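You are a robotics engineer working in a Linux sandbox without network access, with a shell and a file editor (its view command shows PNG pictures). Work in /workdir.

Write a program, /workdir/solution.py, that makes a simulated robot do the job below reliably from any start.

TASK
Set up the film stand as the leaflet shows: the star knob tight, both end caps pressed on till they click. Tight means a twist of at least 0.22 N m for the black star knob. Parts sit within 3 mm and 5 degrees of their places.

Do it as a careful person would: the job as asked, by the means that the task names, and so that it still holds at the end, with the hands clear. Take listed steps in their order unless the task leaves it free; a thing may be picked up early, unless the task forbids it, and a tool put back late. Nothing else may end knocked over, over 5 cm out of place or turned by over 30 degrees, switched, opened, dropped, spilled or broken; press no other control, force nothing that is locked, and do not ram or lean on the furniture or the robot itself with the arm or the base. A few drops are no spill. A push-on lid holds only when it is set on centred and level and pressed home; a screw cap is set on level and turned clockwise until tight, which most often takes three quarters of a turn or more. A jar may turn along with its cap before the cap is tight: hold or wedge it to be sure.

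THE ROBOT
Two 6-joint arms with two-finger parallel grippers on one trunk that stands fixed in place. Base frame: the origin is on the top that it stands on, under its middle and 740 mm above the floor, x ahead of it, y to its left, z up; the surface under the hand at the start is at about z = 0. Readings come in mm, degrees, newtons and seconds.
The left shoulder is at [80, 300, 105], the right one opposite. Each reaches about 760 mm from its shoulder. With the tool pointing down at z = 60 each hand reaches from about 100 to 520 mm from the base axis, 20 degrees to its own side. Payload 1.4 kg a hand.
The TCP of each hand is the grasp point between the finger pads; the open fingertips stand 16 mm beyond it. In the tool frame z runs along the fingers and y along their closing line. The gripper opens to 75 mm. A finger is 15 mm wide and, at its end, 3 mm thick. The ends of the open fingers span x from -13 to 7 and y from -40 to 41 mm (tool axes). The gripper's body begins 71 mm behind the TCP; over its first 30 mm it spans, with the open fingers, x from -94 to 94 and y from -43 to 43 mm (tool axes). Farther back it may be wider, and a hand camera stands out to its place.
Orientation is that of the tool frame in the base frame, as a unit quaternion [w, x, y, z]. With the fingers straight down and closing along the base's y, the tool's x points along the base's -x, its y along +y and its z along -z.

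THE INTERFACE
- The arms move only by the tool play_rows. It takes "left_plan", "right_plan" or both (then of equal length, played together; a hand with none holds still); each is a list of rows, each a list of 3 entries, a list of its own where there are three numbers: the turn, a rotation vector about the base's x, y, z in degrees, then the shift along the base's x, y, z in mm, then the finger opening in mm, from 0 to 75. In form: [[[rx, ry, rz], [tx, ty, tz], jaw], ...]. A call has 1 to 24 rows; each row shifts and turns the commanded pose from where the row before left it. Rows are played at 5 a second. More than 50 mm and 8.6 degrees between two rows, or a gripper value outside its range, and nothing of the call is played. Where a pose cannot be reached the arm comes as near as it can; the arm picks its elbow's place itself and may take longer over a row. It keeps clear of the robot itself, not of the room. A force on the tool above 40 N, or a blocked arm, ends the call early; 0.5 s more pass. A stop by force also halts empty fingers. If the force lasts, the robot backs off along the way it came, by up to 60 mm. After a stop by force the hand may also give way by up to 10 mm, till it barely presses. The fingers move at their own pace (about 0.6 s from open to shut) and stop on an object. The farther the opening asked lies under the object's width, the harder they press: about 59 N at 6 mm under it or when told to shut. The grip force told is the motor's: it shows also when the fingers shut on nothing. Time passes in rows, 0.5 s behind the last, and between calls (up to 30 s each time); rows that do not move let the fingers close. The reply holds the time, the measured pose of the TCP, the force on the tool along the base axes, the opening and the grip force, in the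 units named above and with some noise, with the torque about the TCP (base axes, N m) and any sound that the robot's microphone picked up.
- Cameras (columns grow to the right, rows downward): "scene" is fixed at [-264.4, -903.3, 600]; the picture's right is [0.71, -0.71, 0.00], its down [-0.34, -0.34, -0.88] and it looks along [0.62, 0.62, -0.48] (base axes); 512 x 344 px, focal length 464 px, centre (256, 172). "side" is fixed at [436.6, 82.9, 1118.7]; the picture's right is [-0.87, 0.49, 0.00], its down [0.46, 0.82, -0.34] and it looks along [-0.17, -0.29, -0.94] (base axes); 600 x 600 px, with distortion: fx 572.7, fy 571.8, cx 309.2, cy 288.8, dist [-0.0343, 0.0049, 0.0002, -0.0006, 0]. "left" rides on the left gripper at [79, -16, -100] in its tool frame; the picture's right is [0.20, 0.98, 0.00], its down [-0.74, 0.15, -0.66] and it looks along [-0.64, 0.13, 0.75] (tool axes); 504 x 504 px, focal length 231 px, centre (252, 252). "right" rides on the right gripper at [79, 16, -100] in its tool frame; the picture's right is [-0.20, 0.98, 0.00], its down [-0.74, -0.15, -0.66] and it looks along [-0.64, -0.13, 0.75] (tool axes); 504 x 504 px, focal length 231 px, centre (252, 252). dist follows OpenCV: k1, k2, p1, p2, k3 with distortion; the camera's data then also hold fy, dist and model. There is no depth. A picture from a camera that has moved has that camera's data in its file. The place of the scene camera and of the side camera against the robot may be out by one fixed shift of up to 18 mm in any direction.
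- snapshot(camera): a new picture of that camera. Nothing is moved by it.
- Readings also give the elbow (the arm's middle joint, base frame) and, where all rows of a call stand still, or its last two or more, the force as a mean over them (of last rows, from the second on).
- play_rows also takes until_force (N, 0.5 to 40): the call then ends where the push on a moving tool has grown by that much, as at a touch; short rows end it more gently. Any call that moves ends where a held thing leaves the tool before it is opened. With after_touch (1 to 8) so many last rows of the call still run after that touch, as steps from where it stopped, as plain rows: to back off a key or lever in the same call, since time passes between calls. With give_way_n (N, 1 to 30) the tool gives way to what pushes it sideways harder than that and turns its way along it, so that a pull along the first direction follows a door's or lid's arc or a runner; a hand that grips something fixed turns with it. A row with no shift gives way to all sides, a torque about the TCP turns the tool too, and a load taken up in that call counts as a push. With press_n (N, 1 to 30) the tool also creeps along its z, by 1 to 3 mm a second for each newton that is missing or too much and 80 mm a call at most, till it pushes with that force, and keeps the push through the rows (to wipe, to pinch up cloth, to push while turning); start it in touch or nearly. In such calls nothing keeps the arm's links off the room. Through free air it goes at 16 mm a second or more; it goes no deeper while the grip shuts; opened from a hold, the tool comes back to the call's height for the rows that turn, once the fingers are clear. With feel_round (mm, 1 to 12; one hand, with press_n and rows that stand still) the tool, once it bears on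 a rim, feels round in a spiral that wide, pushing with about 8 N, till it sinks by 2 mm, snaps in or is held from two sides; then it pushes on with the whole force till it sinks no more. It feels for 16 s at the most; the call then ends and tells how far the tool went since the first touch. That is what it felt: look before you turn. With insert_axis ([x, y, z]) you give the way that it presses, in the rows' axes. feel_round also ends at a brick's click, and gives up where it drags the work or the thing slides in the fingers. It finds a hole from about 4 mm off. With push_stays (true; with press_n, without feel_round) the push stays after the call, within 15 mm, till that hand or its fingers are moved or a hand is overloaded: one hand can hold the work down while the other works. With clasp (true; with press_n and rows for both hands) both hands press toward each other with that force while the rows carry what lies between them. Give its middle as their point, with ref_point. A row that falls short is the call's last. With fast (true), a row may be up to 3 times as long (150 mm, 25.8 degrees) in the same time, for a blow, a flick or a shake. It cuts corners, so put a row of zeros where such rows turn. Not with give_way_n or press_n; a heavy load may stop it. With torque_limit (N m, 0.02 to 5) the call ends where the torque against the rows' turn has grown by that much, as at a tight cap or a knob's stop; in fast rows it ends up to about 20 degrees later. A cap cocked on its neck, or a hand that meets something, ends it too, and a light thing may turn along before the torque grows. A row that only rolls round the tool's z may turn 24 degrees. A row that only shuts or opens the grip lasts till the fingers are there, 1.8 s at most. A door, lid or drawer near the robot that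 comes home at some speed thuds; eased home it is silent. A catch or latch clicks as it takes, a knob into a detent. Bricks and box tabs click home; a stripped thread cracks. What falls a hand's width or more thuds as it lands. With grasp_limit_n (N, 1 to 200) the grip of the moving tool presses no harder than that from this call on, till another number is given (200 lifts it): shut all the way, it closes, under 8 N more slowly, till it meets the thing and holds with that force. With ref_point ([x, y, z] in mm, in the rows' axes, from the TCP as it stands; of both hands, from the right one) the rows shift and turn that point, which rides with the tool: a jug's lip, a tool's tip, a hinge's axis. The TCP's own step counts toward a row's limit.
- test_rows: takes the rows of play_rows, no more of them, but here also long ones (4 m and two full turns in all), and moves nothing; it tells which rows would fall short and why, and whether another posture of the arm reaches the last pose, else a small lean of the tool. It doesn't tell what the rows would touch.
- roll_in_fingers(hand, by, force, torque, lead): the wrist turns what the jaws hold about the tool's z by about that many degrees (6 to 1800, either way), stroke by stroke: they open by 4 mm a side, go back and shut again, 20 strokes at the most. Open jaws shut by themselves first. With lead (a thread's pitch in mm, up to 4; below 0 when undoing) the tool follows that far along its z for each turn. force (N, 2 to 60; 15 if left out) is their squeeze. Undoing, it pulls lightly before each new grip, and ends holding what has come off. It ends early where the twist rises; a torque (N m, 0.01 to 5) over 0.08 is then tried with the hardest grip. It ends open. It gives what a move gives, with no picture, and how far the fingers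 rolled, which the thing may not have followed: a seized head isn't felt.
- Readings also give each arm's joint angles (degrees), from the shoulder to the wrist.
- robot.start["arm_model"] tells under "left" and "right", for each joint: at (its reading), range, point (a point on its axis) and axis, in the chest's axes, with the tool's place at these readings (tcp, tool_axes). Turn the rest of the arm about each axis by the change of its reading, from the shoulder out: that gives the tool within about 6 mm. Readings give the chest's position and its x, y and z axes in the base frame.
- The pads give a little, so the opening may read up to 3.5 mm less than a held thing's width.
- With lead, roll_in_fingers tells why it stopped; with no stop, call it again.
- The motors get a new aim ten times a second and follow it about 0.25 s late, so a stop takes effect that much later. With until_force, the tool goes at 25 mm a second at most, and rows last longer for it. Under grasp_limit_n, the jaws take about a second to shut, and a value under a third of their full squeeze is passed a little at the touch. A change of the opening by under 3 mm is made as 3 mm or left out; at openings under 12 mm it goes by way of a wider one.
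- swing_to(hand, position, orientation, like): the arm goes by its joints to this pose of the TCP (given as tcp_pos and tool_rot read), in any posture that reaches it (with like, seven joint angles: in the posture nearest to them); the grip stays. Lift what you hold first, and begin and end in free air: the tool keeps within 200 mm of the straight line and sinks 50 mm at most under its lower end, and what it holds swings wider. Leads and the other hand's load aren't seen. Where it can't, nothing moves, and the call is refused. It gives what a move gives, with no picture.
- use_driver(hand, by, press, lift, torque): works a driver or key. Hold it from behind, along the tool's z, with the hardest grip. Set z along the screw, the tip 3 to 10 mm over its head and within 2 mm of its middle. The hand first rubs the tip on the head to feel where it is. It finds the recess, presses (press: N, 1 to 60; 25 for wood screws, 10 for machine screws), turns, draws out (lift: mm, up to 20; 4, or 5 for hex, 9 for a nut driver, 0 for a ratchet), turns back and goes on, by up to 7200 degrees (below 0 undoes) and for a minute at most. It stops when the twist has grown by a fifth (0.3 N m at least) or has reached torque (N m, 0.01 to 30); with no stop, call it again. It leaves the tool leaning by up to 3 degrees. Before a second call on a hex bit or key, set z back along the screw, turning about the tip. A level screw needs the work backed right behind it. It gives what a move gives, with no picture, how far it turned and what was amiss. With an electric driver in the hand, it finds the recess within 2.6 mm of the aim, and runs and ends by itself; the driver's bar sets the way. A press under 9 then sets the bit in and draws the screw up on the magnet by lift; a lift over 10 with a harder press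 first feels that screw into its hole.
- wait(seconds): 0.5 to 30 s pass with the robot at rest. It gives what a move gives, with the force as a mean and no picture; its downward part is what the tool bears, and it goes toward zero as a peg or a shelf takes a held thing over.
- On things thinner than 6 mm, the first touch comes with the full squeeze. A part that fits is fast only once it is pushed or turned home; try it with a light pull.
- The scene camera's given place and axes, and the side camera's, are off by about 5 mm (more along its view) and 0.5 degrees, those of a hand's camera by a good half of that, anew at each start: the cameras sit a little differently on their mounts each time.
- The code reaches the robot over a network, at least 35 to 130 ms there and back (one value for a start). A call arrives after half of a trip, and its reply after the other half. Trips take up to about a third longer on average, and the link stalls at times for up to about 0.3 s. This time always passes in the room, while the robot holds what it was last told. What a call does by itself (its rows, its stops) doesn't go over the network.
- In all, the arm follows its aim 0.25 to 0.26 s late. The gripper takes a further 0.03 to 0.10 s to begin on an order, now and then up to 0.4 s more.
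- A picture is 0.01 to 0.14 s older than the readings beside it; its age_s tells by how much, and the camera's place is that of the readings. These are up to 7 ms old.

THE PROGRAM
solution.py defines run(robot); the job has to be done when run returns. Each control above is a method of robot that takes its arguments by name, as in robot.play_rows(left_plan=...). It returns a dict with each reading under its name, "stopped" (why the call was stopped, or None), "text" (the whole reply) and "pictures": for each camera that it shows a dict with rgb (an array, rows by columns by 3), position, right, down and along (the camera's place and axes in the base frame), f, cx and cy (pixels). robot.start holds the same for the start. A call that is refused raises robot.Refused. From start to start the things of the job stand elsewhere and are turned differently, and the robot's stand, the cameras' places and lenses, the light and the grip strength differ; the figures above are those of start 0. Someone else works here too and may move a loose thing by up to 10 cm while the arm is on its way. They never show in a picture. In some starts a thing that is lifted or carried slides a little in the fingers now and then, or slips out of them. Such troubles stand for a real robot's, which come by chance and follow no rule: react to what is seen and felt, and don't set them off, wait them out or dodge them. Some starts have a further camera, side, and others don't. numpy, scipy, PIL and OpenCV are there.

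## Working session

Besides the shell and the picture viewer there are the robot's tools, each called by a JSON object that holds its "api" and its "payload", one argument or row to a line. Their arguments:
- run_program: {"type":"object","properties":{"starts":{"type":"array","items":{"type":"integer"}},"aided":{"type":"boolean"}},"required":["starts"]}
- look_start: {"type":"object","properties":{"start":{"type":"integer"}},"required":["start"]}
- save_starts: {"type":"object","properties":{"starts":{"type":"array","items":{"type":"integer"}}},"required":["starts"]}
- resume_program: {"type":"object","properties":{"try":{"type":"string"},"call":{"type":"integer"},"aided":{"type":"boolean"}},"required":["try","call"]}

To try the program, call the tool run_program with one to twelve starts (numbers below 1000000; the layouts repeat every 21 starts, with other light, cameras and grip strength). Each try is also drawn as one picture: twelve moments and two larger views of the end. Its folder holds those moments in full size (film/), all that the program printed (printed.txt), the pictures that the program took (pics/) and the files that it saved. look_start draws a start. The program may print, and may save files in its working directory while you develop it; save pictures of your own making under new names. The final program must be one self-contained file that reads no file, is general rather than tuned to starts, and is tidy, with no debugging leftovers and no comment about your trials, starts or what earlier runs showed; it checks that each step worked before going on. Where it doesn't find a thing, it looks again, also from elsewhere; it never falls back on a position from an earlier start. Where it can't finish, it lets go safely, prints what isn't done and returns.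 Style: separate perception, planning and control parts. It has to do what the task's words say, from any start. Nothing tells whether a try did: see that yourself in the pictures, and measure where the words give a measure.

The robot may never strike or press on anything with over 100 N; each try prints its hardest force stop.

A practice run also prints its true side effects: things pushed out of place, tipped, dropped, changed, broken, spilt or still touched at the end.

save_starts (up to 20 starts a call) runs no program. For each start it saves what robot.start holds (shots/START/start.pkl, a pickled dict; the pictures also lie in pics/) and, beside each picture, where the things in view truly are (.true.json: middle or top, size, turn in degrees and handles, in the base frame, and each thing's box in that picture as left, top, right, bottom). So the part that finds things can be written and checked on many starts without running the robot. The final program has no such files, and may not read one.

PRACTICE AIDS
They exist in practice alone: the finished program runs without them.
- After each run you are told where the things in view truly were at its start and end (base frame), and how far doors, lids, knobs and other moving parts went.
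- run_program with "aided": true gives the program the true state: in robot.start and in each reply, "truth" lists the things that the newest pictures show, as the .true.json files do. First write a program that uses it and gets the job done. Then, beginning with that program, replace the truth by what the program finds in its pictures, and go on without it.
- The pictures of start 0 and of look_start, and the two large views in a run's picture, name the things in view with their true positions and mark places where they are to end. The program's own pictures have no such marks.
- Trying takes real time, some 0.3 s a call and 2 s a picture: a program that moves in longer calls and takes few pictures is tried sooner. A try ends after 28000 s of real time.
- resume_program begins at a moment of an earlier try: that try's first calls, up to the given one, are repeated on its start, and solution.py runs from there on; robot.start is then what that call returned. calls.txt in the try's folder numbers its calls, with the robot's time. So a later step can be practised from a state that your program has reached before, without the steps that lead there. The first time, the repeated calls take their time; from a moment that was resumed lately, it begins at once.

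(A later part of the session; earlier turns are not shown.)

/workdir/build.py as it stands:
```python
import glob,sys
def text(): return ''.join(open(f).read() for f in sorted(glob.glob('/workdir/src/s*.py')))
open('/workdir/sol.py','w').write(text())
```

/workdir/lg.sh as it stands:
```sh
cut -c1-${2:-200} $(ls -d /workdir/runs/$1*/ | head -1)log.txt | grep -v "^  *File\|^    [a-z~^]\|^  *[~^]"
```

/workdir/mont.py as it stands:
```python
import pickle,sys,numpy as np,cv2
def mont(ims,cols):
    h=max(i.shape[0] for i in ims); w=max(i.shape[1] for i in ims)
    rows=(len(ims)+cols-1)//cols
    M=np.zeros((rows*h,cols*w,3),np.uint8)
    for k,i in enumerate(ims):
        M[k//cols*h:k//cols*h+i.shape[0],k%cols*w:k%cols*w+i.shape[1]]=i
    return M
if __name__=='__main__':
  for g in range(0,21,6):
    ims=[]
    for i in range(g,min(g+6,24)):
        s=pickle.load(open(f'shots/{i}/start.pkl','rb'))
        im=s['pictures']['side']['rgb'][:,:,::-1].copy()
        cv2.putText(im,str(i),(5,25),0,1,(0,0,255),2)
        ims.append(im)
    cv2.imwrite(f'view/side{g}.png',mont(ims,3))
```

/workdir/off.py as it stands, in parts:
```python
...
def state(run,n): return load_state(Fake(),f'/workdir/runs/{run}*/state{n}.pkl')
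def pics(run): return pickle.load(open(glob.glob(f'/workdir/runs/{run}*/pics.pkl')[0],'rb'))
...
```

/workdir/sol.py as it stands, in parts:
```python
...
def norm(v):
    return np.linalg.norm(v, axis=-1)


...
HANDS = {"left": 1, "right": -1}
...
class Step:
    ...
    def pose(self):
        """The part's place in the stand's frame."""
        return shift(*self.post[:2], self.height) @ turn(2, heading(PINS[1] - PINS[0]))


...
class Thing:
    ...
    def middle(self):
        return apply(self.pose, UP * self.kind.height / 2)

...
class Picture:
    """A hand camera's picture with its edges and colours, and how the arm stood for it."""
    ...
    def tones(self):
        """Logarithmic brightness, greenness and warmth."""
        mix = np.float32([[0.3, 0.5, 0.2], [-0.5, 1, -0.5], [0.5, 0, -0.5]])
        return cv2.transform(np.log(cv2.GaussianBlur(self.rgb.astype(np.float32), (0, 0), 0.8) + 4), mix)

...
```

```bash
cd /workdir; bash lg.sh 038_start65 220 | grep -v "until_force" | head -90
```

```text
[52 72s] parts 7 ['black film roll', 'white guide roller', 'tie bar', 'steel pressure ring']
[52 72s] parts 9 ['black film roll', 'white guide roller', 'tie bar'] | white guide roller [ 431. -155.   11.] a90 q0.74 TRUE [384.0, 134.0, 50.0] a0 | steel pressure ring [371. -81.  26.] a90 q0.56 TRUE [481.0, 558.0, 5
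[52 72s] STATE inspect
[52 72s] STATE inspected
[52 72s] STATE inspect
[54 105s] look left [-50.  19.  96.  21.  -2.  18.]
[57 114s] look right [ 43.   4. 112.  42.  -1.  92.]
[57 114s] parts 9 ['black film roll', 'tie bar', 'steel pressure ring'] | white guide roller [386. 151.  49.] a0 q0.72 TRUE [384.0, 134.0, 50.0] a0
[57 114s] STATE inspected
[60 130s] look left [ 91.   0.  80.  75.  -1. -61.]
[60 130s] parts 9 ['black film roll', 'tie bar', 'steel pressure ring']
[63 138s] look right [ 36.  -0.  81.  75.  -0. 107.]
[63 138s] parts 9 ['black film roll', 'tie bar', 'steel pressure ring']
[65 143s] look right [ 36.  20.  61.  69.  -0. 108.]
[65 143s] parts 9 ['black film roll', 'tie bar', 'steel pressure ring']
[67 147s] look right [ 36.   1.  79.  75.   0. 108.]
[67 147s] parts 9 ['black film roll', 'tie bar', 'steel pressure ring']
[69 153s] look right [36.  0. 80. 76.  0. 60.]
[69 153s] parts 9 ['black film roll', 'tie bar', 'steel pressure ring']
[71 157s] look right [ 36.  -0.  80.  75.  -0. 108.]
[71 157s] parts 9 ['black film roll', 'tie bar', 'steel pressure ring']
[74 168s] look left [-36.  20.  60.  71.   0. -59.]
[74 168s] parts 9 ['black film roll', 'tie bar', 'steel pressure ring']
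[77 177s] look right [ 36.  -1.  81.  75.  -1. 107.]
[77 177s] parts 9 ['black film roll', 'tie bar', 'steel pressure ring']
[80 188s] look left [-36.  19.  62.  69.   0. -59.]
[80 188s] parts 9 ['black film roll', 'tie bar', 'steel pressure ring']
[83 197s] look right [ 36.  -1.  81.  75.  -1. 107.]
[83 197s] parts 9 ['black film roll', 'tie bar', 'steel pressure ring']
[86 208s] look left [-37.  19.  62.  69.   1. -59.]
[86 208s] parts 9 ['black film roll', 'tie bar', 'steel pressure ring']
[89 217s] look right [ 36.  -0.  80.  75.  -0. 107.]
[89 217s] parts 9 ['black film roll', 'tie bar', 'steel pressure ring']
[89 217s] STATE survey
[89 217s] PLAN None
[89 217s] PLAN white guide roller [386.06 150.79  11.57] left tilt 16 cost 3.3 lift 30/30 back 0 skew 0 from 0deg/tool 16 PARK [510. 240.   0.] at 0deg
[92 254s] obs white guide roller s0.90 sh1.00 [388.1 139.5  11.4] [388.  139.6  11.4]
[92 254s] review yellow core plug s0.97 tint0.95 [ 2.1  4.2 -0.3]
[92 254s] SETBACK the white guide roller can't be taken as planned
[93 257s] STATE recovered
[93 257s] PLAN white guide roller [388.05 139.6   11.38] left tilt 0 cost 3.1 lift 30/30 back 0 skew 0 from 0deg/tool 0 PARK [170.  20.   0.] at 0deg
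[95 274s] obs white guide roller s0.98 sh1.00 [384.8 136.3  12. ] [384.8 136.5  12. ]
[97 276s] obs white guide roller s0.98 sh1.00 [385.  135.9  12.2] [384.8 136.3  12.1]
[99 278s] grip 20.6
[101 280s] load white guide roller s0.95 sh0.61 shift [ 0.6  0.2  0.2  0.1 -0.   0. ] at [ 7.1  21.64 60.91]
[101 280s] STATE taken white guide roller
[103 286s] load white guide roller s0.93 sh0.61 shift [ 0.6  0.3 -0.1  0.  -0.2  0. ] at [ -65.28 -214.17   30.04]
[107 291s] PLAN cork brake disc [433.19 310.3    0.  ] left tilt 8 cost 8.1 lift 80/125 back 0 skew 0 from 0deg/tool 8
[109 297s] obs cork brake disc s0.98 sh1.00 [434.1 313.2   0.5] [434.1 313.2   0.5]
[111 299s] obs cork brake disc s0.96 sh1.00 [434.  314.3   0.3] [434.  313.6   0.3]
[113 302s] grip 57.0
[115 304s] load cork brake disc s0.86 sh0.85 shift [-1.1  0.3  0.   0.2 -0.7  0. ] at [-81.99 179.9   47.62]
[115 304s] STATE taken cork brake disc
[117 307s] load cork brake disc s0.89 sh0.85 shift [-1.3  0.4  0.5  0.  -0.8 -0. ] at [-40.71  40.   190.24]
[119 309s] load cork brake disc s0.89 sh0.84 shift [-1.2  0.4  0.2  0.1 -0.7  0. ] at [  0.94  54.65 141.52]
[119 309s] obs film stand s0.79 sh0.67 [365.3 126.3  -0.1] [365.1 126.4  -0.1]
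[119 309s] load cork brake disc s0.90 sh0.85 shift [-0.   0.   0.1  0.  -0.1  0. ] at [  0.15  55.09 141.66]
[121 310s] load cork brake disc s0.93 sh0.84 shift [ 0.1 -0.  -0.2 -0.  -0.   0. ] at [  0.31  55.01 133.46]
[121 310s] obs film stand s0.79 sh0.66 [365.3 126.3   0. ] [365.2 126.4  -0.1]
[121 310s] load cork brake disc s0.92 sh0.84 shift [ 0.  0. -0. -0.  0.  0.] at [  0.18  55.02 133.41]
[124 314s] sunk 7.1 [ 0.18 -0.23]
[124 314s] sunk 7.1 [ 0.18 -0.23]
[125 318s] sunk 68.4 [0.6  0.92]
[128 321s] seat 0 cork brake disc s0.85 sh0.62 n86 [ 0.7  0.6 -0.8]
[128 321s] seat 114.0 cork brake disc s0.10 sh0.96 n191 [ -1.2  -0.3 104.1]
[128 321s] STATE fitted cork brake disc
[128 321s] PLAN red core plug [383.92 424.42   0.  ] left tilt 8 cost 6.8 lift 80/115 back 0 skew 0 from 0deg/tool 8
[130 326s] obs red core plug s0.82 sh1.00 [383.8 423.9  -0.2] [383.8 423.8  -0.2]
[132 328s] obs red core plug s0.84 sh1.00 [383.8 424.3   0.1] [383.8 424.1   0. ]
[134 331s] grip 51.4
[136 333s] load red core plug s0.81 sh0.91 shift [-0.   0.6  0.2  0.2  0.7 -0. ] at [-198.47  224.07   47.12]
[136 333s] STATE taken red core plug
[138 337s] load red core plug s0.86 sh0.91 shift [ 0.1  0.5 -0.3 -0.1  0.2  0.1] at [-51.75 118.63 137.87]
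[140 339s] load red core plug s0.87 sh0.92 shift [ 0.2  0.5 -0.5 -0.1 -0.1  0.1] at [  0.35  56.92 140.12]
[140 339s] obs film stand s0.79 sh0.66 [365.7 127.6  -0.2] [365.2 126.7  -0.1]
[140 339s] load red core plug s0.86 sh0.92 shift [ 0.  0.  0. -0. -0.  0.] at [  0.48  56.52 140.13]
[142 340s] load red core plug s0.86 sh0.92 shift [ 0.1 -0.  -0.1  0.  -0.   0. ] at [ -2.66  54.51 131.4 ]
[142 340s] obs film stand s0.79 sh0.66 [365.6 127.    0.1] [365.2 126.8  -0. ]
[142 340s] load red core plug s0.86 sh0.92 shift [ 0. -0. -0.  0.  0.  0.] at [ -2.64  54.36 131.33]
[145 344s] sunk 9.6 [0.37 0.87]
[145 344s] sunk 9.6 [0.37 0.87]
[146 348s] sunk 64.6 [-0.46 -0.69]
[149 351s] seat 0 red core plug s0.69 sh0.75 n172 [-0.2  0.6 -0.9]
[149 351s] seat 104.0 red core plug s0.06 sh1.00 n219 [  2.3  -0.5 107.2]
[149 351s] STATE fitted red core plug
[152 359s] look right [ 55.  -1.  81.  75.  -0. 107.]
[152 359s] parts 9 ['black film roll', 'tie bar', 'steel pressure ring']
[154 368s] look right [ 72.  20.  59.  70.  -0. 108.]
[154 368s] parts 11 ['black film roll'] | tie bar [142. 122.   5.] a0 q0.86 TRUE [139.0, 118.0, 5.0] a0 | steel pressure ring [485. 565.   5.] a0 q0.60 TRUE [481.0, 558.0, 5.0] a0
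[154 368s] STATE inspect
```

```bash
cd /workdir; bash lg.sh 038_start71 220 | grep -n "PLAN\|SETB\|LOSE\|parts\|STATE" | head -70
```

```text
1:[52 72s] parts 12 []
2:[52 72s] STATE survey
3:[52 72s] PLAN cork brake disc [497.2  212.05   0.  ] left tilt 8 cost 8.1 lift 80/125 back 0 skew 0 from 0deg/tool 8
9:[60 111s] STATE taken cork brake disc
24:[73 128s] STATE fitted cork brake disc
25:[73 128s] PLAN red core plug [551.87 451.1    0.  ] left tilt 24 cost 7.6 lift 85/115 back 0 skew 0 from 0deg/tool 24
32:[81 139s] STATE taken red core plug
47:[94 157s] STATE fitted red core plug
48:[94 157s] PLAN black film roll [269.55 306.62   0.  ] left tilt 8 cost 3.2 lift 105/105 back 0 skew 0 from 0deg/tool 8
54:[102 167s] STATE taken black film roll
69:[115 186s] STATE fitted black film roll
70:[115 186s] PLAN yellow core plug [470.17 383.05   0.  ] left tilt 16 cost 2.6 lift 65/65 back 0 skew 0 from 0deg/tool 16
76:[123 196s] STATE taken yellow core plug
91:[136 212s] STATE fitted yellow core plug
92:[136 212s] PLAN steel pressure ring [715.61 320.79   0.  ] left tilt 49 cost 14.7 lift 30/30 back 0 skew 0 from 0deg/tool 49 PARK [470. 140.   0.] at 0deg
98:[144 229s] STATE taken steel pressure ring
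101:[150 241s] PLAN steel pressure ring [469.85 142.89   0.  ] left tilt 8 cost 2.5 lift 35/35 back 0 skew 0 from 0deg/tool 8
107:[158 252s] STATE taken steel pressure ring
122:[171 266s] STATE fitted steel pressure ring
123:[171 266s] PLAN black star knob [  -2.96 -164.16    0.  ] left tilt 24 cost 11.9 lift 25/25 back 45 skew 0 from 0deg/tool 24
124:[171 266s] SETBACK the left arm has no free way
126:[172 272s] STATE recovered
127:[172 272s] PLAN black star knob [  -2.96 -164.16    0.  ] left tilt 24 cost 19.9 lift 25/25 back 45 skew 0 from 0deg/tool 24
128:[172 272s] SETBACK the left arm has no free way
129:[172 272s] STATE recovered
130:[172 272s] PLAN black star knob [  -2.96 -164.16    0.  ] right tilt 24 cost 7.8 lift 30/30 back 0 skew 0 from 0deg/tool 24 PARK [410.  80.   0.] at 0deg
136:[181 294s] STATE taken black star knob
139:[188 308s] PLAN black star knob [410.22  80.86   0.  ] left tilt 8 cost 3.6 lift 25/25 back 0 skew 0 from 0deg/tool 8
145:[197 322s] STATE taken black star knob
196:[287 573s] STATE fitted black star knob
197:[287 573s] PLAN white guide roller [263.67 -33.35   0.  ] left tilt 8 cost 2.7 lift 107/107 back 0 skew 0 from 0deg/tool 8
203:[295 585s] STATE taken white guide roller
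218:[308 600s] STATE fitted white guide roller
219:[308 600s] PLAN white guide roller [156.88 219.13   0.  ] left tilt 8 cost 3.5 lift 107/107 back 0 skew 0 from 0deg/tool 8
225:[316 610s] STATE taken white guide roller
240:[329 628s] STATE fitted white guide roller
241:[329 628s] PLAN tie bar [ 67.81 142.38   0.  ] left tilt 8 cost 2.7 lift 32/32 back 0 skew 0 from 0deg/tool 8
247:[337 638s] SETBACK the tie bar slipped out of the fingers
248:[337 638s] LOSE tie bar [ 67.9  142.05  69.19]
250:[339 642s] STATE recovered
252:[343 651s] parts 11 ['tie bar']
254:[345 654s] parts 11 ['tie bar']
256:[347 657s] parts 11 ['tie bar']
258:[350 664s] parts 11 ['tie bar']
260:[353 672s] parts 11 ['tie bar']
262:[356 679s] parts 11 ['tie bar']
264:[358 684s] parts 11 ['tie bar']
266:[360 690s] parts 11 ['tie bar']
268:[362 692s] parts 11 ['tie bar']
270:[364 697s] parts 11 ['tie bar']
272:[366 700s] parts 11 ['tie bar']
274:[368 706s] parts 11 ['tie bar']
276:[372 715s] parts 11 ['tie bar']
278:[376 727s] parts 11 ['tie bar']
280:[378 730s] parts 11 ['tie bar']
282:[382 740s] parts 11 ['tie bar']
283:[382 740s] STATE recovered
```

```bash
cd /workdir; cat > t41.py <<'E'
from off import *
J,x=state('038_start65',52); S=J.scene
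print(S.stand.pose.round(2),S.leaflet.pose.round(1),S.wall,S.tones)
for h in HANDS: print(S.calibration.errors[h].round(1))
for t in S.things: print(t.kind.name,t.middle.round(),round(t.quality,2))
cv2.imwrite('view/b.png',cv2.resize(S.bare[::-1,::-1].astype(np.uint8)*255,None,fx=2,fy=2))
J,x=state('038_start65',230); S=J.scene
print(S.stand.pose.round(2))
for h in HANDS: print(S.calibration.errors[h].round(1))
print([(d['n'],d['tag']) for d in pics('038_start65')][:40])
E
python -W ignore t41.py; ls runs/038_start65/pics | head -60 | tr '\n' ' '
```

```text
[[  0.71   0.71   0.   364.43]
 [ -0.71   0.71   0.   124.74]
 [ -0.    -0.     1.    -0.03]
 [  0.     0.     0.     1.  ]] [[ -0.6   0.8   0.  566.4]
 [ -0.8  -0.6   0.    4.2]
 [  0.   -0.    1.   -0. ]
 [  0.    0.    0.    1. ]] 587.2247771653342 {'left': array([ 0.24, -0.68], dtype=float32), 'right': array([0.14, 0.03], dtype=float32)}
[ 0.3  1.1 -0.7  3.9  1.1  1.2  0.3  1.8  2.8  0.  -1.2  0.   1.9  0.2 -1.8 -0.3  0.  -0.3]
[ 0.2  1.1 -0.7  2.9 -1.2  0.5 -0.4 -1.3  1.7  0.1 -1.1  0.  -1.  -1.9  1.8  0.1 -0.  -0.1]
green end cap [ 357. -149.    8.] 0.95
cork brake disc [433. 310.   5.] 0.9
green end cap [ 290. -156.    8.] 0.87
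yellow core plug [287. 288.  15.] 0.86
red core plug [384. 421.  15.] 0.77
black star knob [ 51. -89.  12.] 0.74
roller holder [237. -73.  20.] 0.73
white guide roller [ 431. -155.   11.] 0.74
steel pressure ring [371. -81.  26.] 0.56
000_left.json 000_left.png 000_right.json 000_right.png 000_scene.json 000_scene.png 000_side.json 000_side.png 010_left.json 010_left.png 012_left.json 012_left.png 014_left.json 014_left.png 017_left.json 017_left.png 020_left.json 020_left.png 022_left.json 022_left.png 024_left.json 024_left.png 026_right.json 026_right.png 029_right.json 029_right.png 031_right.json 031_right.png 033_right.json 033_right.png 036_right.json 036_right.png 038_right.json 038_right.png 040_right.json 040_right.png 043_left.json 043_left.png 045_left.json 045_left.png 047_left.json 047_left.png 050_left.json 050_left.png 053_right.json 053_right.png 056_right.json 056_right.png 058_right.json 058_right.png 061_right.json 061_right.png 065_left.json 065_left.png 069_right.json 069_right.png 073_left.json 073_left.png 077_right.json 077_right.png Traceback (most recent call last):
  File "/workdir/t41.py", line 7, in <module>
    J,x=state('038_start65',230); S=J.scene
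        ~~~~~^^^^^^^^^^^^^^^^^^^
  File "/workdir/off.py", line 8, in state
    def state(run,n): return load_state(Fake(),f'/workdir/runs/{run}*/state{n}.pkl')
                             ~~~~~~~~~~^^^^^^^^^^^^^^^^^^^^^^^^^^^^^^^^^^^^^^^^^^^^^
  File "sol+hooks", line 2253, in load_state
IndexError: list index out of range
```

```bash
cd /workdir; cat > t41.py <<'E'
from off import *
ims=[cv2.imread(f) for f in sorted(glob.glob('runs/038_start65/pics/0[012]*_left.png'))[1:8]]+[cv2.imread('runs/038_start65/pics/036_right.png')]
cv2.imwrite('view/a.png',mont([cv2.resize(i,(360,360)) for i in ims],4))
for i in ims:
    p=Picture('left',dict(rgb=i[...,::-1].copy(),f=231,cx=252,cy=252),np.zeros(6),10); t=p.tones[:220:4,::4].reshape(-1,3)
    t=t[(t[:,0]>np.log(70))]
    H,a,b=np.histogram2d(t[:,1],t[:,2],[np.arange(-.3,.4,.02),np.arange(-.9,.4,.04)]); k=np.argsort(-H.ravel())[:4]
    print([(round(a[x//H.shape[1]],2).item(),round(b[x%H.shape[1]],2).item(),int(H.ravel()[x])) for x in k])
E
python -W ignore t41.py
```

```text
[(0.34, -0.66, 1941), (0.32, -0.66, 1493), (0.36, -0.62, 901), (0.34, -0.62, 311)]
[(0.34, -0.66, 1559), (0.32, -0.66, 1527), (0.34, -0.5, 826), (0.32, -0.5, 184)]
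[(0.34, -0.66, 1981), (0.32, -0.66, 1092), (0.36, -0.5, 398), (0.34, -0.5, 346)]
[(0.34, -0.66, 2187), (0.34, -0.62, 793), (0.28, -0.62, 568), (0.36, -0.66, 565)]
[(0.34, -0.66, 2199), (0.34, -0.62, 624), (0.36, -0.5, 367), (0.32, -0.66, 340)]
[(0.34, -0.66, 1412), (0.34, -0.62, 610), (0.32, -0.66, 340), (0.36, -0.62, 335)]
[(0.34, -0.66, 1464), (0.36, -0.62, 789), (0.26, -0.62, 409), (0.34, -0.62, 368)]
[(0.12, 0.02, 2708), (0.14, 0.02, 1338), (0.12, -0.02, 599), (0.04, 0.02, 291)]
```

View /workdir/view/a.png

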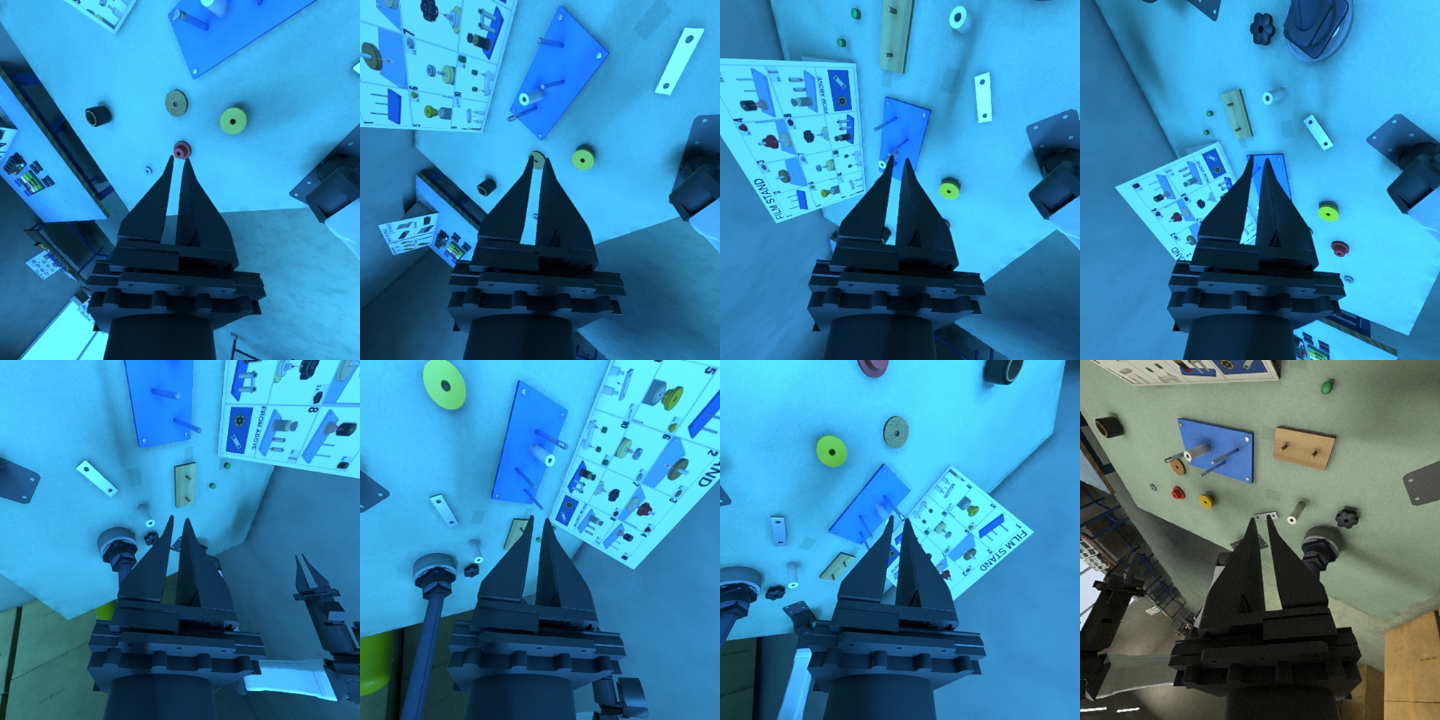

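{"api": "save_starts", "payload": {
  "starts": [1000,1001,1002,1003,1004,1005,1006,1007,1008,1009,1010,1011,1012,1013,1014,1015,1016,1017,1018,1019]
}}

```text
shots/1000: start.pkl, pics/000_scene.true.json, pics/000_right.true.json, pics/000_left.true.json, pics/000_side.true.json
shots/1001: start.pkl, pics/000_scene.true.json, pics/000_right.true.json, pics/000_left.true.json, pics/000_side.true.json
shots/1002: start.pkl, pics/000_scene.true.json, pics/000_right.true.json, pics/000_left.true.json, pics/000_side.true.json
shots/1003: start.pkl, pics/000_scene.true.json, pics/000_right.true.json, pics/000_left.true.json, pics/000_side.true.json
shots/1004: start.pkl, pics/000_scene.true.json, pics/000_right.true.json, pics/000_left.true.json, pics/000_side.true.json
shots/1005: start.pkl, pics/000_scene.true.json, pics/000_right.true.json, pics/000_left.true.json, pics/000_side.true.json
shots/1006: start.pkl, pics/000_scene.true.json, pics/000_right.true.json, pics/000_left.true.json, pics/000_side.true.json
shots/1007: start.pkl, pics/000_scene.true.json, pics/000_right.true.json, pics/000_left.true.json, pics/000_side.true.json
shots/1008: start.pkl, pics/000_scene.true.json, pics/000_right.true.json, pics/000_left.true.json, pics/000_side.true.json
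shots/1009: start.pkl, pics/000_scene.true.json, pics/000_right.true.json, pics/000_left.true.json, pics/000_side.true.json
shots/1010: start.pkl, pics/000_scene.true.json, pics/000_right.true.json, pics/000_left.true.json, pics/000_side.true.json
shots/1011: start.pkl, pics/000_scene.true.json, pics/000_right.true.json, pics/000_left.true.json, pics/000_side.true.json
shots/1012: start.pkl, pics/000_scene.true.json, pics/000_right.true.json, pics/000_left.true.json, pics/000_side.true.json
shots/1013: start.pkl, pics/000_scene.true.json, pics/000_right.true.json, pics/000_left.true.json, pics/000_side.true.json
shots/1014: start.pkl, pics/000_scene.true.json, pics/000_right.true.json, pics/000_left.true.json, pics/000_side.true.json
shots/1015: start.pkl, pics/000_scene.true.json, pics/000_right.true.json, pics/000_left.true.json, pics/000_side.true.json
shots/1016: start.pkl, pics/000_scene.true.json, pics/000_right.true.json, pics/000_left.true.json, pics/000_side.true.json
shots/1017: start.pkl, pics/000_scene.true.json, pics/000_right.true.json, pics/000_left.true.json, pics/000_side.true.json
shots/1018: start.pkl, pics/000_scene.true.json, pics/000_right.true.json, pics/000_left.true.json, pics/000_side.true.json
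shots/1019: start.pkl, pics/000_scene.true.json, pics/000_right.true.json, pics/000_left.true.json, pics/000_side.true.json
```

```bash
cd /workdir; cat > t42.py <<'E'
from off import *
import os
def mode(i):
    p=Picture('left',dict(rgb=i[...,::-1].copy(),f=231,cx=252,cy=252),np.zeros(6),10); t=p.tones[:220:4,::4].reshape(-1,3); c=i[:220:4,::4].reshape(-1,3)
    k=t[:,0]>np.log(40); t=t[k]; c=c[k]
    H,a,b=np.histogram2d(t[:,1],t[:,2],[np.arange(-.5,.7,.02),np.arange(-1.2,1.2,.04)]); H=ndimage.uniform_filter(H,3); x=H.argmax()
    g,w=a[x//H.shape[1]]+.01,b[x%H.shape[1]]+.02; s=(abs(t[:,1]-g)<.03)&(abs(t[:,2]-w)<.06)
    return f'{g:.2f},{w:.2f} {np.median(c[s],0)[::-1].astype(int)}'
if __name__=='__main__':
  for d in sorted(map(int,os.listdir('shots'))):
    if d>=int(sys.argv[1]): print(d,*[mode(cv2.imread(f'shots/{d}/pics/000_{h}.png')) for h in HANDS],end=' | ' if d%2==0 else '\n')
E
python -W ignore t42.py 0
```

```text
0 0.13,0.06 [152 161 131] 0.15,0.06 [152 165 134] | 1 0.15,0.10 [111 116  91] 0.17,0.14 [73 76 56]
2 0.15,-0.06 [124 151 135] 0.15,0.02 [ 97 115  98] | 3 0.15,0.10 [101 107  83] 0.15,0.06 [120 131 104]
4 0.15,0.02 [137 153 125] 0.17,0.02 [ 93 113  95] | 5 0.13,0.02 [146 158 130] 0.15,0.10 [ 92 100  79]
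6 0.15,-0.02 [128 146 123] 0.15,0.02 [118 134 108] | 7 0.13,0.06 [122 130 109] 0.15,0.06 [88 99 80]
8 0.17,0.06 [141 159 129] 0.17,0.10 [80 90 69] | 9 0.15,0.02 [151 169 141] 0.15,0.14 [123 127  98]
10 0.15,0.06 [118 129 105] 0.15,0.10 [134 142 110] | 11 0.15,-0.02 [129 154 134] 0.13,0.06 [106 118 100]
12 0.17,0.06 [144 156 124] 0.15,0.14 [141 148 115] | 13 0.15,0.06 [149 166 140] 0.15,0.06 [120 135 111]
14 0.15,0.06 [164 174 140] 0.17,0.10 [147 160 126] | 15 0.15,0.06 [140 157 130] 0.17,0.02 [101 118 100]
16 0.17,0.06 [138 154 125] 0.17,0.10 [133 145 112] | 17 0.17,0.06 [129 146 118] 0.17,0.02 [149 167 134]
18 0.13,0.02 [103 118 100] 0.13,0.10 [85 91 73] | 19 0.15,-0.02 [120 143 124] 0.17,0.02 [115 132 109]
20 0.15,0.02 [130 144 116] 0.17,0.02 [109 126 102] | 21 0.13,-0.02 [109 125 109] 0.15,0.02 [106 119  97]
22 0.15,0.10 [122 131 105] 0.17,0.10 [ 95 106  84] | 23 0.15,0.06 [141 154 123] 0.17,0.10 [ 97 106  84]
24 0.15,0.02 [108 129 112] 0.15,0.02 [124 142 122] | 25 0.13,0.06 [122 133 110] 0.15,0.02 [105 118  98]
26 0.15,-0.02 [132 154 130] 0.17,0.06 [80 92 74] | 27 0.15,-0.06 [147 176 156] 0.15,-0.02 [142 168 145]
28 0.13,0.06 [100 103  83] 0.15,0.14 [91 96 76] | 29 0.13,0.06 [117 127 103] 0.15,0.10 [85 94 74]
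30 0.15,-0.02 [121 141 121] 0.15,0.06 [ 98 113  93] | 31 0.15,0.02 [141 160 137] 0.13,0.02 [164 183 155]
32 0.13,0.14 [135 134 101] 0.13,0.06 [108 118  97] | 33 0.15,0.06 [144 156 128] 0.15,0.06 [ 99 111  90]
34 0.17,0.10 [131 145 116] 0.17,0.06 [103 121  98] | 35 0.13,-0.02 [106 128 115] 0.15,-0.02 [118 140 121]
36 0.15,0.06 [118 132 106] 0.17,0.06 [106 122  98] | 37 0.15,0.02 [147 165 135] 0.17,0.06 [112 130 104]
38 0.15,0.10 [154 169 139] 0.13,0.02 [162 178 148] | 39 0.15,0.02 [136 155 133] 0.15,-0.02 [106 133 118]
1000 0.13,0.02 [108 124 108] 0.15,0.02 [ 96 112  96] | 1001 0.15,0.02 [134 152 125] 0.17,0.06 [109 122  98]
1002 0.15,0.06 [156 172 145] 0.17,0.06 [132 153 126] | 1003 0.15,0.02 [143 163 138] 0.17,0.02 [ 92 108  92]
1004 0.13,0.06 [152 164 140] 0.11,-0.02 [150 169 148] | 1005 0.17,0.10 [148 159 123] 0.17,0.06 [121 140 109]
1006 0.13,0.02 [124 138 120] 0.13,0.02 [125 143 123] | 1007 0.11,-0.02 [134 148 129] 0.13,-0.02 [112 130 114]
1008 0.13,0.06 [161 169 135] 0.15,0.06 [120 133 108] | 1009 0.15,0.06 [ 94 106  90] 0.17,-0.06 [75 97 89]
1010 0.15,-0.02 [124 148 129] 0.15,0.06 [120 135 113] | 1011 0.15,0.10 [118 128  99] 0.15,0.10 [124 131 101]
1012 0.17,0.02 [111 127 103] 0.17,0.06 [100 113  90] | 1013 0.15,0.02 [139 155 126] 0.17,0.10 [87 97 74]
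1014 0.13,0.02 [138 152 128] 0.13,0.02 [123 140 116] | 1015 0.15,0.02 [120 135 114] 0.13,0.06 [123 136 112]
1016 0.17,0.10 [154 168 133] 0.19,0.10 [74 83 62] | 1017 0.15,0.10 [136 140 109] 0.15,0.14 [129 133  98]
1018 0.15,0.02 [140 157 132] 0.15,0.06 [161 177 142] | 1019 0.15,0.02 [136 157 129] 0.17,0.02 [ 92 111  93]
```

```bash
cd /workdir; python - <<'E'
import cv2,glob
from mont import mont
f=['runs/038_start65/pics/000_left.png','runs/038_start65/pics/000_right.png','shots/2/pics/000_left.png']+sorted(glob.glob('runs/038_start65/pics/*_left.png'))[14:22:3]
print(f); cv2.imwrite('view/a.png',mont([cv2.resize(cv2.imread(x),(400,400)) for x in f],3))
E
cat runs/038_start65/pics/000_left.json; echo; cat runs/038_start65/pics/010_left.json
```

```text
['runs/038_start65/pics/000_left.png', 'runs/038_start65/pics/000_right.png', 'shots/2/pics/000_left.png', 'runs/038_start65/pics/091_left.png', 'runs/038_start65/pics/113_left.png', 'runs/038_start65/pics/123_left.png']
{"position": [319.9, 282.0, 215.0], "right": [-0.2071, 0.9783, -0.0054], "down": [0.7326, 0.1588, 0.6619], "along": [0.6484, 0.1331, -0.7496], "f": 230.7, "cx": 252.0, "cy": 252.0, "age_s": 0.04}
{"position": [246.1, 179.4, 396.1], "right": [-0.8378, -0.2135, -0.5025], "down": [-0.4764, 0.7354, 0.4819], "along": [0.2666, 0.6431, -0.7178], "f": 230.7, "cx": 252.0, "cy": 252.0, "age_s": 0.015}
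```

View /workdir/view/a.png

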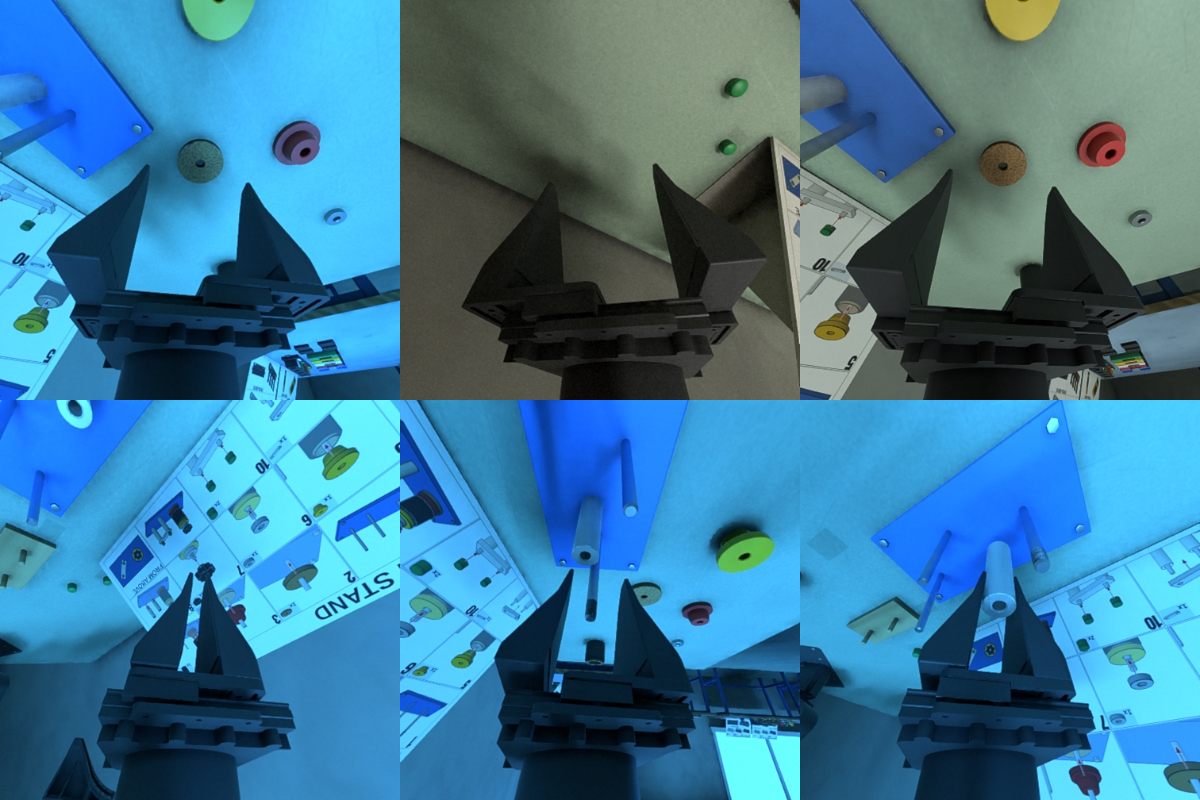

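```bash
cd /workdir; cat > t43.py <<'E'
from t42 import *
R=[]
fs=[f'shots/{d}/pics/000_{h}.png' for d in os.listdir('shots') for h in HANDS]+sorted(glob.glob('runs/03[58]*/pics/000_[lr]*.png'))
mix=np.float32([[-0.5,1,-0.5],[0.5,0,-0.5]])
for f in fs:
    i=cv2.imread(f); m=np.array([float(x) for x in mode(i).split()[0].split(',')])
    c=i[370:470,190:315,::-1].reshape(-1,3).mean(0); g=mix@np.log(c)
    R.append(np.r_[m,g,c.mean()])
    if '65' in f or norm(m-g-(.15,.03))>.12: print(f,m,g,c)
R=np.array(R); R=R[R[:,1]>-.3]; print(R.mean(0),R.std(0),R.min(0),R.max(0),(R[:,:2]-R[:,2:4]).mean(0),(R[:,:2]-R[:,2:4]).std(0))
E
python -W ignore t43.py
```

```text
shots/23/pics/000_left.png [0.15 0.06] [0.12 0.09] [36.42 37.49 30.5 ]
shots/33/pics/000_left.png [0.15 0.06] [0.11 0.09] [29.54 30.31 24.88]
shots/8/pics/000_right.png [0.17 0.1 ] [0.14 0.12] [22.55 23.02 17.8 ]
shots/5/pics/000_left.png [0.13 0.02] [0.09 0.09] [29.93 29.93 25.12]
shots/26/pics/000_left.png [ 0.15 -0.02] [0.11 0.04] [25.01 26.78 22.96]
shots/26/pics/000_right.png [0.17 0.06] [0.13 0.09] [21.2  22.14 17.85]
shots/9/pics/000_left.png [0.15 0.02] [0.1  0.05] [32.28 33.99 29.08]
shots/2/pics/000_left.png [ 0.15 -0.06] [ 0.14 -0.05] [28.78 34.53 31.57]
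shots/30/pics/000_left.png [ 0.15 -0.02] [0.11 0.  ] [27.18 30.31 26.92]
shots/36/pics/000_left.png [0.15 0.06] [0.11 0.09] [20.54 20.82 17.02]
shots/1013/pics/000_left.png [0.15 0.02] [0.13 0.07] [30.76 32.53 26.54]
shots/7/pics/000_right.png [0.15 0.06] [0.11 0.08] [17.31 17.72 14.62]
shots/1010/pics/000_left.png [ 0.15 -0.02] [ 0.13 -0.02] [25.58 29.78 26.71]
shots/12/pics/000_left.png [0.17 0.06] [0.1  0.13] [31.66 30.83 24.41]
shots/1017/pics/000_left.png [0.15 0.1 ] [0.1  0.15] [27.96 26.71 20.77]
shots/1017/pics/000_right.png [0.15 0.14] [0.11 0.2 ] [25.28 23.25 16.99]
shots/38/pics/000_right.png [0.13 0.02] [0.09 0.05] [34.48 35.82 31.24]
shots/1/pics/000_left.png [0.15 0.1 ] [0.12 0.13] [34.73 34.47 27.03]
shots/1/pics/000_right.png [0.17 0.14] [0.12 0.19] [19.6  18.27 13.41]
shots/28/pics/000_left.png [0.13 0.06] [0.07 0.12] [29.11 27.62 22.8 ]
runs/038_start56/pics/000_right.png [0.17 0.06] [0.13 0.07] [32.68 34.71 28.17]
runs/038_start61/pics/000_left.png [0.15 0.02] [0.12 0.05] [31.52 33.77 28.32]
runs/038_start65/pics/000_left.png [ 0.35 -0.62] [ 0.43 -0.9 ] [ 9.26 34.68 55.46]
runs/038_start65/pics/000_right.png [0.15 0.06] [0.07 0.06] [23.18 23.58 20.67]
[ 0.15  0.05  0.09  0.06 27.72] [0.02 0.04 0.03 0.05 6.08] [ 0.11 -0.06  0.02 -0.09 13.92] [ 0.19  0.14  0.15  0.2  46.05] [ 0.06 -0.01] [0.02 0.02]
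```

```bash
cd /workdir; bash lg.sh 038_start71 200 | sed -n 241,250p; for r in 55 61; do echo == $r; bash lg.sh 038_start$r 230 | grep -B5 -A9 "SETB" | grep -v "STATE\|obs film\|^--"; done
```

```text
[329 628s] PLAN tie bar [ 67.81 142.38   0.  ] left tilt 8 cost 2.7 lift 32/32 back 0 skew 0 from 0deg/tool 8
[331 631s] obs tie bar s0.87 sh1.00 [ 67.6 140.8   0.1] [ 67.6 140.9   0.1]
[333 632s] obs tie bar s0.86 sh1.00 [ 67.7 140.7   0.1] [ 67.7 140.8   0.1]
[334 634s]    l 5 [ -0.9  -1.7 -16.3] {'until_force': 12} [78.5, 149.5, 19.3] F [-0.3, -0.5, 1.2] M [-0.02, 0.05, 0.03] w 41.8 []
[335 635s] grip 23.1
[336 637s] ODD l 5 [ 0.8  0.8 50. ] {} [79.6, 150.9, 69.9] F [0.2, 1.1, -1.6] M [-0.07, 0.01, 0.02] w 0.0 ['stopped in row 5 (left hand): the held thing left the tool; the commanded pose is now the me
[337 638s] SETBACK the tie bar slipped out of the fingers
[337 638s] LOSE tie bar [ 67.9  142.05  69.19]
[339 642s]    l 4 [ 0.6  0.6 40. ] {'until_force': 15} [80.6, 151.4, 108.0] F [-0.7, 0.2, 0.0] M [-0.01, -0.02, 0.02] w 15.0 []
[339 642s] STATE recovered
== 55
[104 176s]    l 5 [ -0.8   0.6 -19.6] {'until_force': 12} [352.1, 544.3, 36.9] F [1.3, 0.5, 0.6] M [0.0, 0.03, 0.01] w 71.0 []
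[105 178s] grip 54.8
[107 179s] load black film roll s0.72 sh0.90 shift [-0.6  0.6 -0.   0.1 -0.2  0. ] at [-15.82 304.97  46.91]
[108 182s] ODD l 12 [ -15.9 -243.   130.3] {} [372.3, 386.8, 173.2] F [-0.7, -0.7, -1.2] M [0.01, -0.06, 0.05] w 0.0 ['heard: thud', 'stopped in row 8 (left hand): the held thing left the tool; the commanded pose is now the measur
[109 183s] SETBACK the black film roll slipped out of the fingers
[109 183s] LOSE black film roll [372.03 389.47 176.97]
[112 187s] look left [18.  0. 80. 75. -0. 60.]
[112 187s] parts 12 [] | black film roll [493. 479.  28.] a90 q0.58 TRUE [490.0, 473.0, 28.0] a90
[114 191s] look left [ 19.  18.  97.  26.   3. -19.]
[116 194s] look left [27. 15. 97. 30. -2. 54.]
[116 194s] parts 12 [] | black film roll [493. 478.  28.] a90 q0.75 TRUE [490.0, 473.0, 28.0] a90
[317 569s] grip 20.6
[319 571s] load white guide roller s0.75 sh0.60 shift [-0.8  0.4 -1.4  0.2  3.5 -0.1] at [ -18.98 -406.9    55.66]
[321 575s] load white guide roller s0.76 sh0.60 shift [-1.6  0.6 -0.4  0.1  1.7  0. ] at [  -5.05 -101.11  135.21]
[323 577s] load white guide roller s0.78 sh0.61 shift [ 0.3  0.3 -3.   0.1  9.6  0. ] at [-22.96 -28.7  121.62]
[323 577s] SETBACK the white guide roller does not sit well in the fingers
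[324 577s] load white guide roller s0.74 sh0.61 shift [-0.   0.1  0.  -0.   0.   0. ] at [-22.92 -28.82 121.63]
[326 583s] load white guide roller s0.78 sh0.59 shift [-0.4  0.2  0.4  0.3 -0.1 -0.3] at [-181.41 -286.5    31.08]
[328 586s]    l 4 [ 0.8 -0.3 -8.8] {'until_force': 8} [191.0, -28.2, 56.1] F [0.4, 0.6, 2.8] M [0.08, 0.03, -0.04] w 20.6 []
[330 588s] PLAN white guide roller [191.81 -43.45   0.  ] left tilt 16 cost 2.8 lift 107/107 back 0 skew 0 from 0deg/tool 16
[332 591s] obs white guide roller s0.80 sh1.00 [190.5 -43.8   0.5] [190.6 -43.6   0.5]
[332 591s] review white guide roller s0.80 tint0.89 [-4.  -1.5 -0.2]
[334 593s] obs white guide roller s0.77 sh1.00 [190.1 -43.8   0.1] [190.5 -43.8   0.1]
[335 595s]    l 5 [ -1.3  -1.8 -18.5] {'until_force': 12} [194.2, -39.3, 62.0] F [0.1, 0.4, 1.4] M [0.04, 0.0, 0.02] w 38.6 []
[353 624s] obs white guide roller s0.97 sh1.00 [398.5  26.8  12. ] [398.5  26.8  11.9]
[355 625s] obs white guide roller s0.96 sh1.00 [399.3  27.5  12.2] [398.8  27.2  12.1]
[356 627s]    l 5 [  0.3   0.1 -18.5] {'until_force': 12} [333.7, 2.4, 22.7] F [-0.2, -0.3, 1.0] M [0.02, 0.05, 0.02] w 38.6 []
[357 628s] grip 20.3
[358 629s] ODD l 5 [ 0.6  0.9 49.9] {} [334.4, 1.9, 69.7] F [-0.1, 0.3, -1.3] M [-0.06, -0.02, 0.01] w 0.0 ['stopped in row 5 (left hand): the held thing left the tool; the commanded pose is now the measured one']
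[359 630s] SETBACK the white guide roller slipped out of the fingers
[359 630s] LOSE white guide roller [330.79   3.05  67.63]
[361 634s]    l 4 [ 0.5  0.7 40. ] {'until_force': 15} [335.0, 2.1, 108.1] F [0.1, -0.6, -0.5] M [-0.02, -0.04, 0.01] w 15.1 []
[363 640s] look left [-54.   0.  79.  75.  -0.  60.]
[363 640s] parts 12 [] | white guide roller [365.  20.  11.] a90 q0.68 TRUE [361.0, 17.0, 11.0] a90
[366 649s] look right [ 47.  13. 107.  22.   1.  19.]
[369 655s] look left [-45.   7. 115.  19.   1. -20.]
[369 655s] parts 12 [] | white guide roller [364.  21.  11.] a90 q0.69 TRUE [361.0, 17.0, 11.0] a90
[452 778s]    l 5 [  1.1  -1.4 -18.9] {'until_force': 12} [282.0, 144.4, 17.2] F [-0.2, 0.0, 0.8] M [-0.01, 0.02, 0.01] w 32.8 []
[453 780s] grip 14.8
[455 781s] load green end cap s1.00 sh0.40 shift [-1.   0.7  0.4  0.1  0.5  0. ] at [ -86.85 -104.79   45.85]
[456 784s] ODD l 7 [28.9  4.6 80.7] {} [299.2, 148.2, 146.6] F [0.1, -0.8, -0.1] M [0.01, 0.0, -0.03] w 0.0 ['heard: thud', 'stopped in row 6 (left hand): the held thing left the tool; the commanded pose is now the measured one']
[457 785s] SETBACK the green end cap slipped out of the fingers
[457 785s] LOSE green end cap [297.67 145.55 148.05]
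[459 789s]    l 4 [ 0.1  0.5 40. ] {'until_force': 15} [300.1, 148.2, 186.7] F [-1.3, 0.5, -1.4] M [-0.01, -0.06, 0.0] w 15.1 []
[462 794s] look right [  54.   19.   62.   69.    0. -108.]
[462 794s] parts 12 [] | green end cap [272. 140.   8.] a0 q0.90 TRUE [268.0, 136.0, 8.0] a0
[464 800s] look right [64. 23. 96. 25.  2. 19.]
[467 806s] look left [-41. -27. 144.  24.   2. -18.]
[467 806s] parts 12 [] | green end cap [271. 140.   8.] a0 q0.97 TRUE [268.0, 136.0, 8.0] a0
== 61
[87 144s] seat 0 cork brake disc s0.97 sh0.87 n122 [ 0.2 -0.6  0.3]
[87 144s] seat 114.0 cork brake disc s0.23 sh1.00 n200 [ -1.4  -3.3 115.6]
[87 144s] PLAN None
[87 144s] LOSE red core plug [755.45 280.86   0.  ]
[87 144s] SETBACK there is no way to bring the red core plug to its place
[88 176s]    l 3 [ 0.5 -0.1 20.2] {'until_force': 15} [435.4, 196.8, 171.1] F [-4.2, 1.4, -2.4] M [0.01, -0.03, -0.03] w 74.9 []
[90 180s] look left [  1.  20.  59.  70.  -1. 107.]
[90 180s] parts 12 [] | red core plug [753. 283.  15.] a0 q0.79 TRUE [751.0, 280.0, 15.0] a0
[90 180s] PLAN red core plug [752.97 283.27   0.  ] left tilt 53 cost 24.6 lift 30/30 back 45 skew 0 from 0deg/tool 53 PARK [130. -20.   0.] at 0deg
[92 190s] obs red core plug s0.94 sh1.00 [753.7 279.6   1.5] [753.4 279.6   0.6]
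[94 192s] obs red core plug s0.81 sh1.00 [752.9 280.5   1.5] [752.9 280.    0.7]
[107 215s] review black star knob s0.83 tint0.99 [-1.4 -4.3 -0.2]
[109 217s] obs red core plug s0.91 sh1.00 [128.8 -16.8   0.8] [128.8 -16.6   0.8]
[110 218s]    l 5 [  0.3  -1.4 -17.1] {'until_force': 12} [123.5, -12.5, 23.1] F [0.0, 1.4, -0.5] M [0.05, 0.01, 0.01] w 71.0 []
[111 220s] grip 51.4
[112 222s] ODD l 5 [ 0.6 -0.1 49.7] {} [124.8, -15.3, 71.9] F [0.6, -2.1, -1.1] M [-0.01, 0.02, 0.02] w 0.0 ['stopped in row 5 (left hand): the held thing left the tool; the commanded pose is now the measured one']
[113 223s] SETBACK the red core plug slipped out of the fingers
[113 223s] LOSE red core plug [129.35 -16.56  69.98]
[115 226s]    l 4 [ 0.5 -0.1 39.9] {'until_force': 15} [126.5, -15.5, 110.6] F [0.6, 0.3, -2.1] M [-0.01, -0.02, 0.0] w 14.9 []
[117 229s] look left [-73.   0.  79.  75.   0.  60.]
[117 229s] parts 12 [] | red core plug [128. -16.  15.] a0 q0.79 TRUE [128.0, -16.0, 15.0] a0
[119 233s] look left [-82. -16. 136.  19.   2. -14.]
[122 240s] look right [ 80. -22. 139.  23.  -1.  16.]
[122 240s] parts 12 [] | red core plug [109. -84.  15.] a0 q0.88 TRUE [102.0, -112.0, 15.0] a0
[339 678s] obs white guide roller s0.82 sh1.00 [411.8 361.6  -0.1] [411.8 361.6  -0.1]
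[341 680s] obs white guide roller s0.85 sh1.00 [412.2 361.3  -0.4] [412.1 361.5  -0.3]
[342 682s]    l 5 [  3.    1.7 -18.2] {'until_force': 12} [411.5, 358.6, 57.2] F [1.0, 0.3, 0.8] M [-0.02, 0.0, 0.0] w 38.9 []
[343 683s] grip 20.9
[345 684s] load white guide roller s0.69 sh0.56 shift [-3.4  1.2  9.1  0.9  4.7 -0.1] at [-132.29  154.19   39.54]
[345 684s] SETBACK the white guide roller has slid in the fingers
[346 687s]    l 4 [ 0.2 -0.1 40. ] {'until_force': 15} [412.7, 359.8, 147.5] F [-2.7, 0.0, -1.2] M [-0.02, -0.01, 0.03] w 20.9 []
[347 687s] load white guide roller s0.79 sh0.56 shift [ 0.1 -0.1 -1.   0.  -0.6  0. ] at [-131.97  155.37   82.65]
[350 696s] load white guide roller s0.90 sh0.56 shift [ 2.7 -0.3 -8.1 -1.3 -4.4  0.1] at [ -28.69 -386.98   38.54]
[352 699s]    l 4 [ 0.5 -0.6 -9.9] {'until_force': 8} [101.1, -94.2, 65.7] F [-0.5, 0.0, 0.3] M [0.02, 0.06, 0.0] w 20.9 []
[354 702s] PLAN white guide roller [108.16 -94.17   0.  ] left tilt 8 cost 2.7 lift 107/107 back 0 skew 0 from 0deg/tool 8
[356 706s] obs white guide roller s0.90 sh1.00 [108.  -93.5  -0.1] [108.  -93.4  -0.1]
[358 708s] obs white guide roller s0.89 sh1.00 [107.5 -94.6   0.2] [107.7 -93.8  -0. ]
[359 709s]    l 5 [ -0.5  -3.7 -17.1] {'until_force': 12} [102.0, -96.5, 64.8] F [-0.4, 0.3, 0.3] M [0.02, -0.02, 0.04] w 38.9 []
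[380 739s]    l 4 [ -0.8  -0.6 -14.6] {'until_force': 12} [431.8, 55.3, 60.4] F [2.6, -0.7, 0.0] M [-0.03, 0.07, 0.02] w 38.9 []
[381 740s] grip 20.4
[383 742s] load white guide roller s0.71 sh0.56 shift [-1.4  0.9  0.5  0.1  1.4  0.1] at [103.02 -45.49  52.59]
[384 745s] ODD l 6 [-76.8  39.3 101.4] {} [358.7, 94.2, 213.0] F [0.1, 0.1, 0.6] M [-0.04, -0.02, 0.02] w 0.0 ['stopped in row 6 (left hand): the held thing left the tool; the commanded pose is now the measured one']
[385 746s] SETBACK the white guide roller slipped out of the fingers
[385 746s] LOSE white guide roller [361.22  96.31 212.42]
[388 752s] look left [ -54.   -0.   80.   75.   -0. -108.]
[388 752s] seat 0 white guide roller s0.00 sh0.74 n32 [ 1.   0.2 -0.3]
[388 752s] seat 96.0 white guide roller s0.10 sh1.00 n72 [ 5.  -3.4 96.1]
[390 755s] look left [-36.  19.  62.  69.   1. -61.]
[390 755s] seat 0 white guide roller s0.00 sh0.86 n71 [ 4.2 -2.3  2.3]
[390 755s] seat 96.0 white guide roller s0.09 sh1.00 n127 [-4.5  1.2 99. ]
[392 760s] look left [-36.  21.  59.  71.   0.  60.]
```

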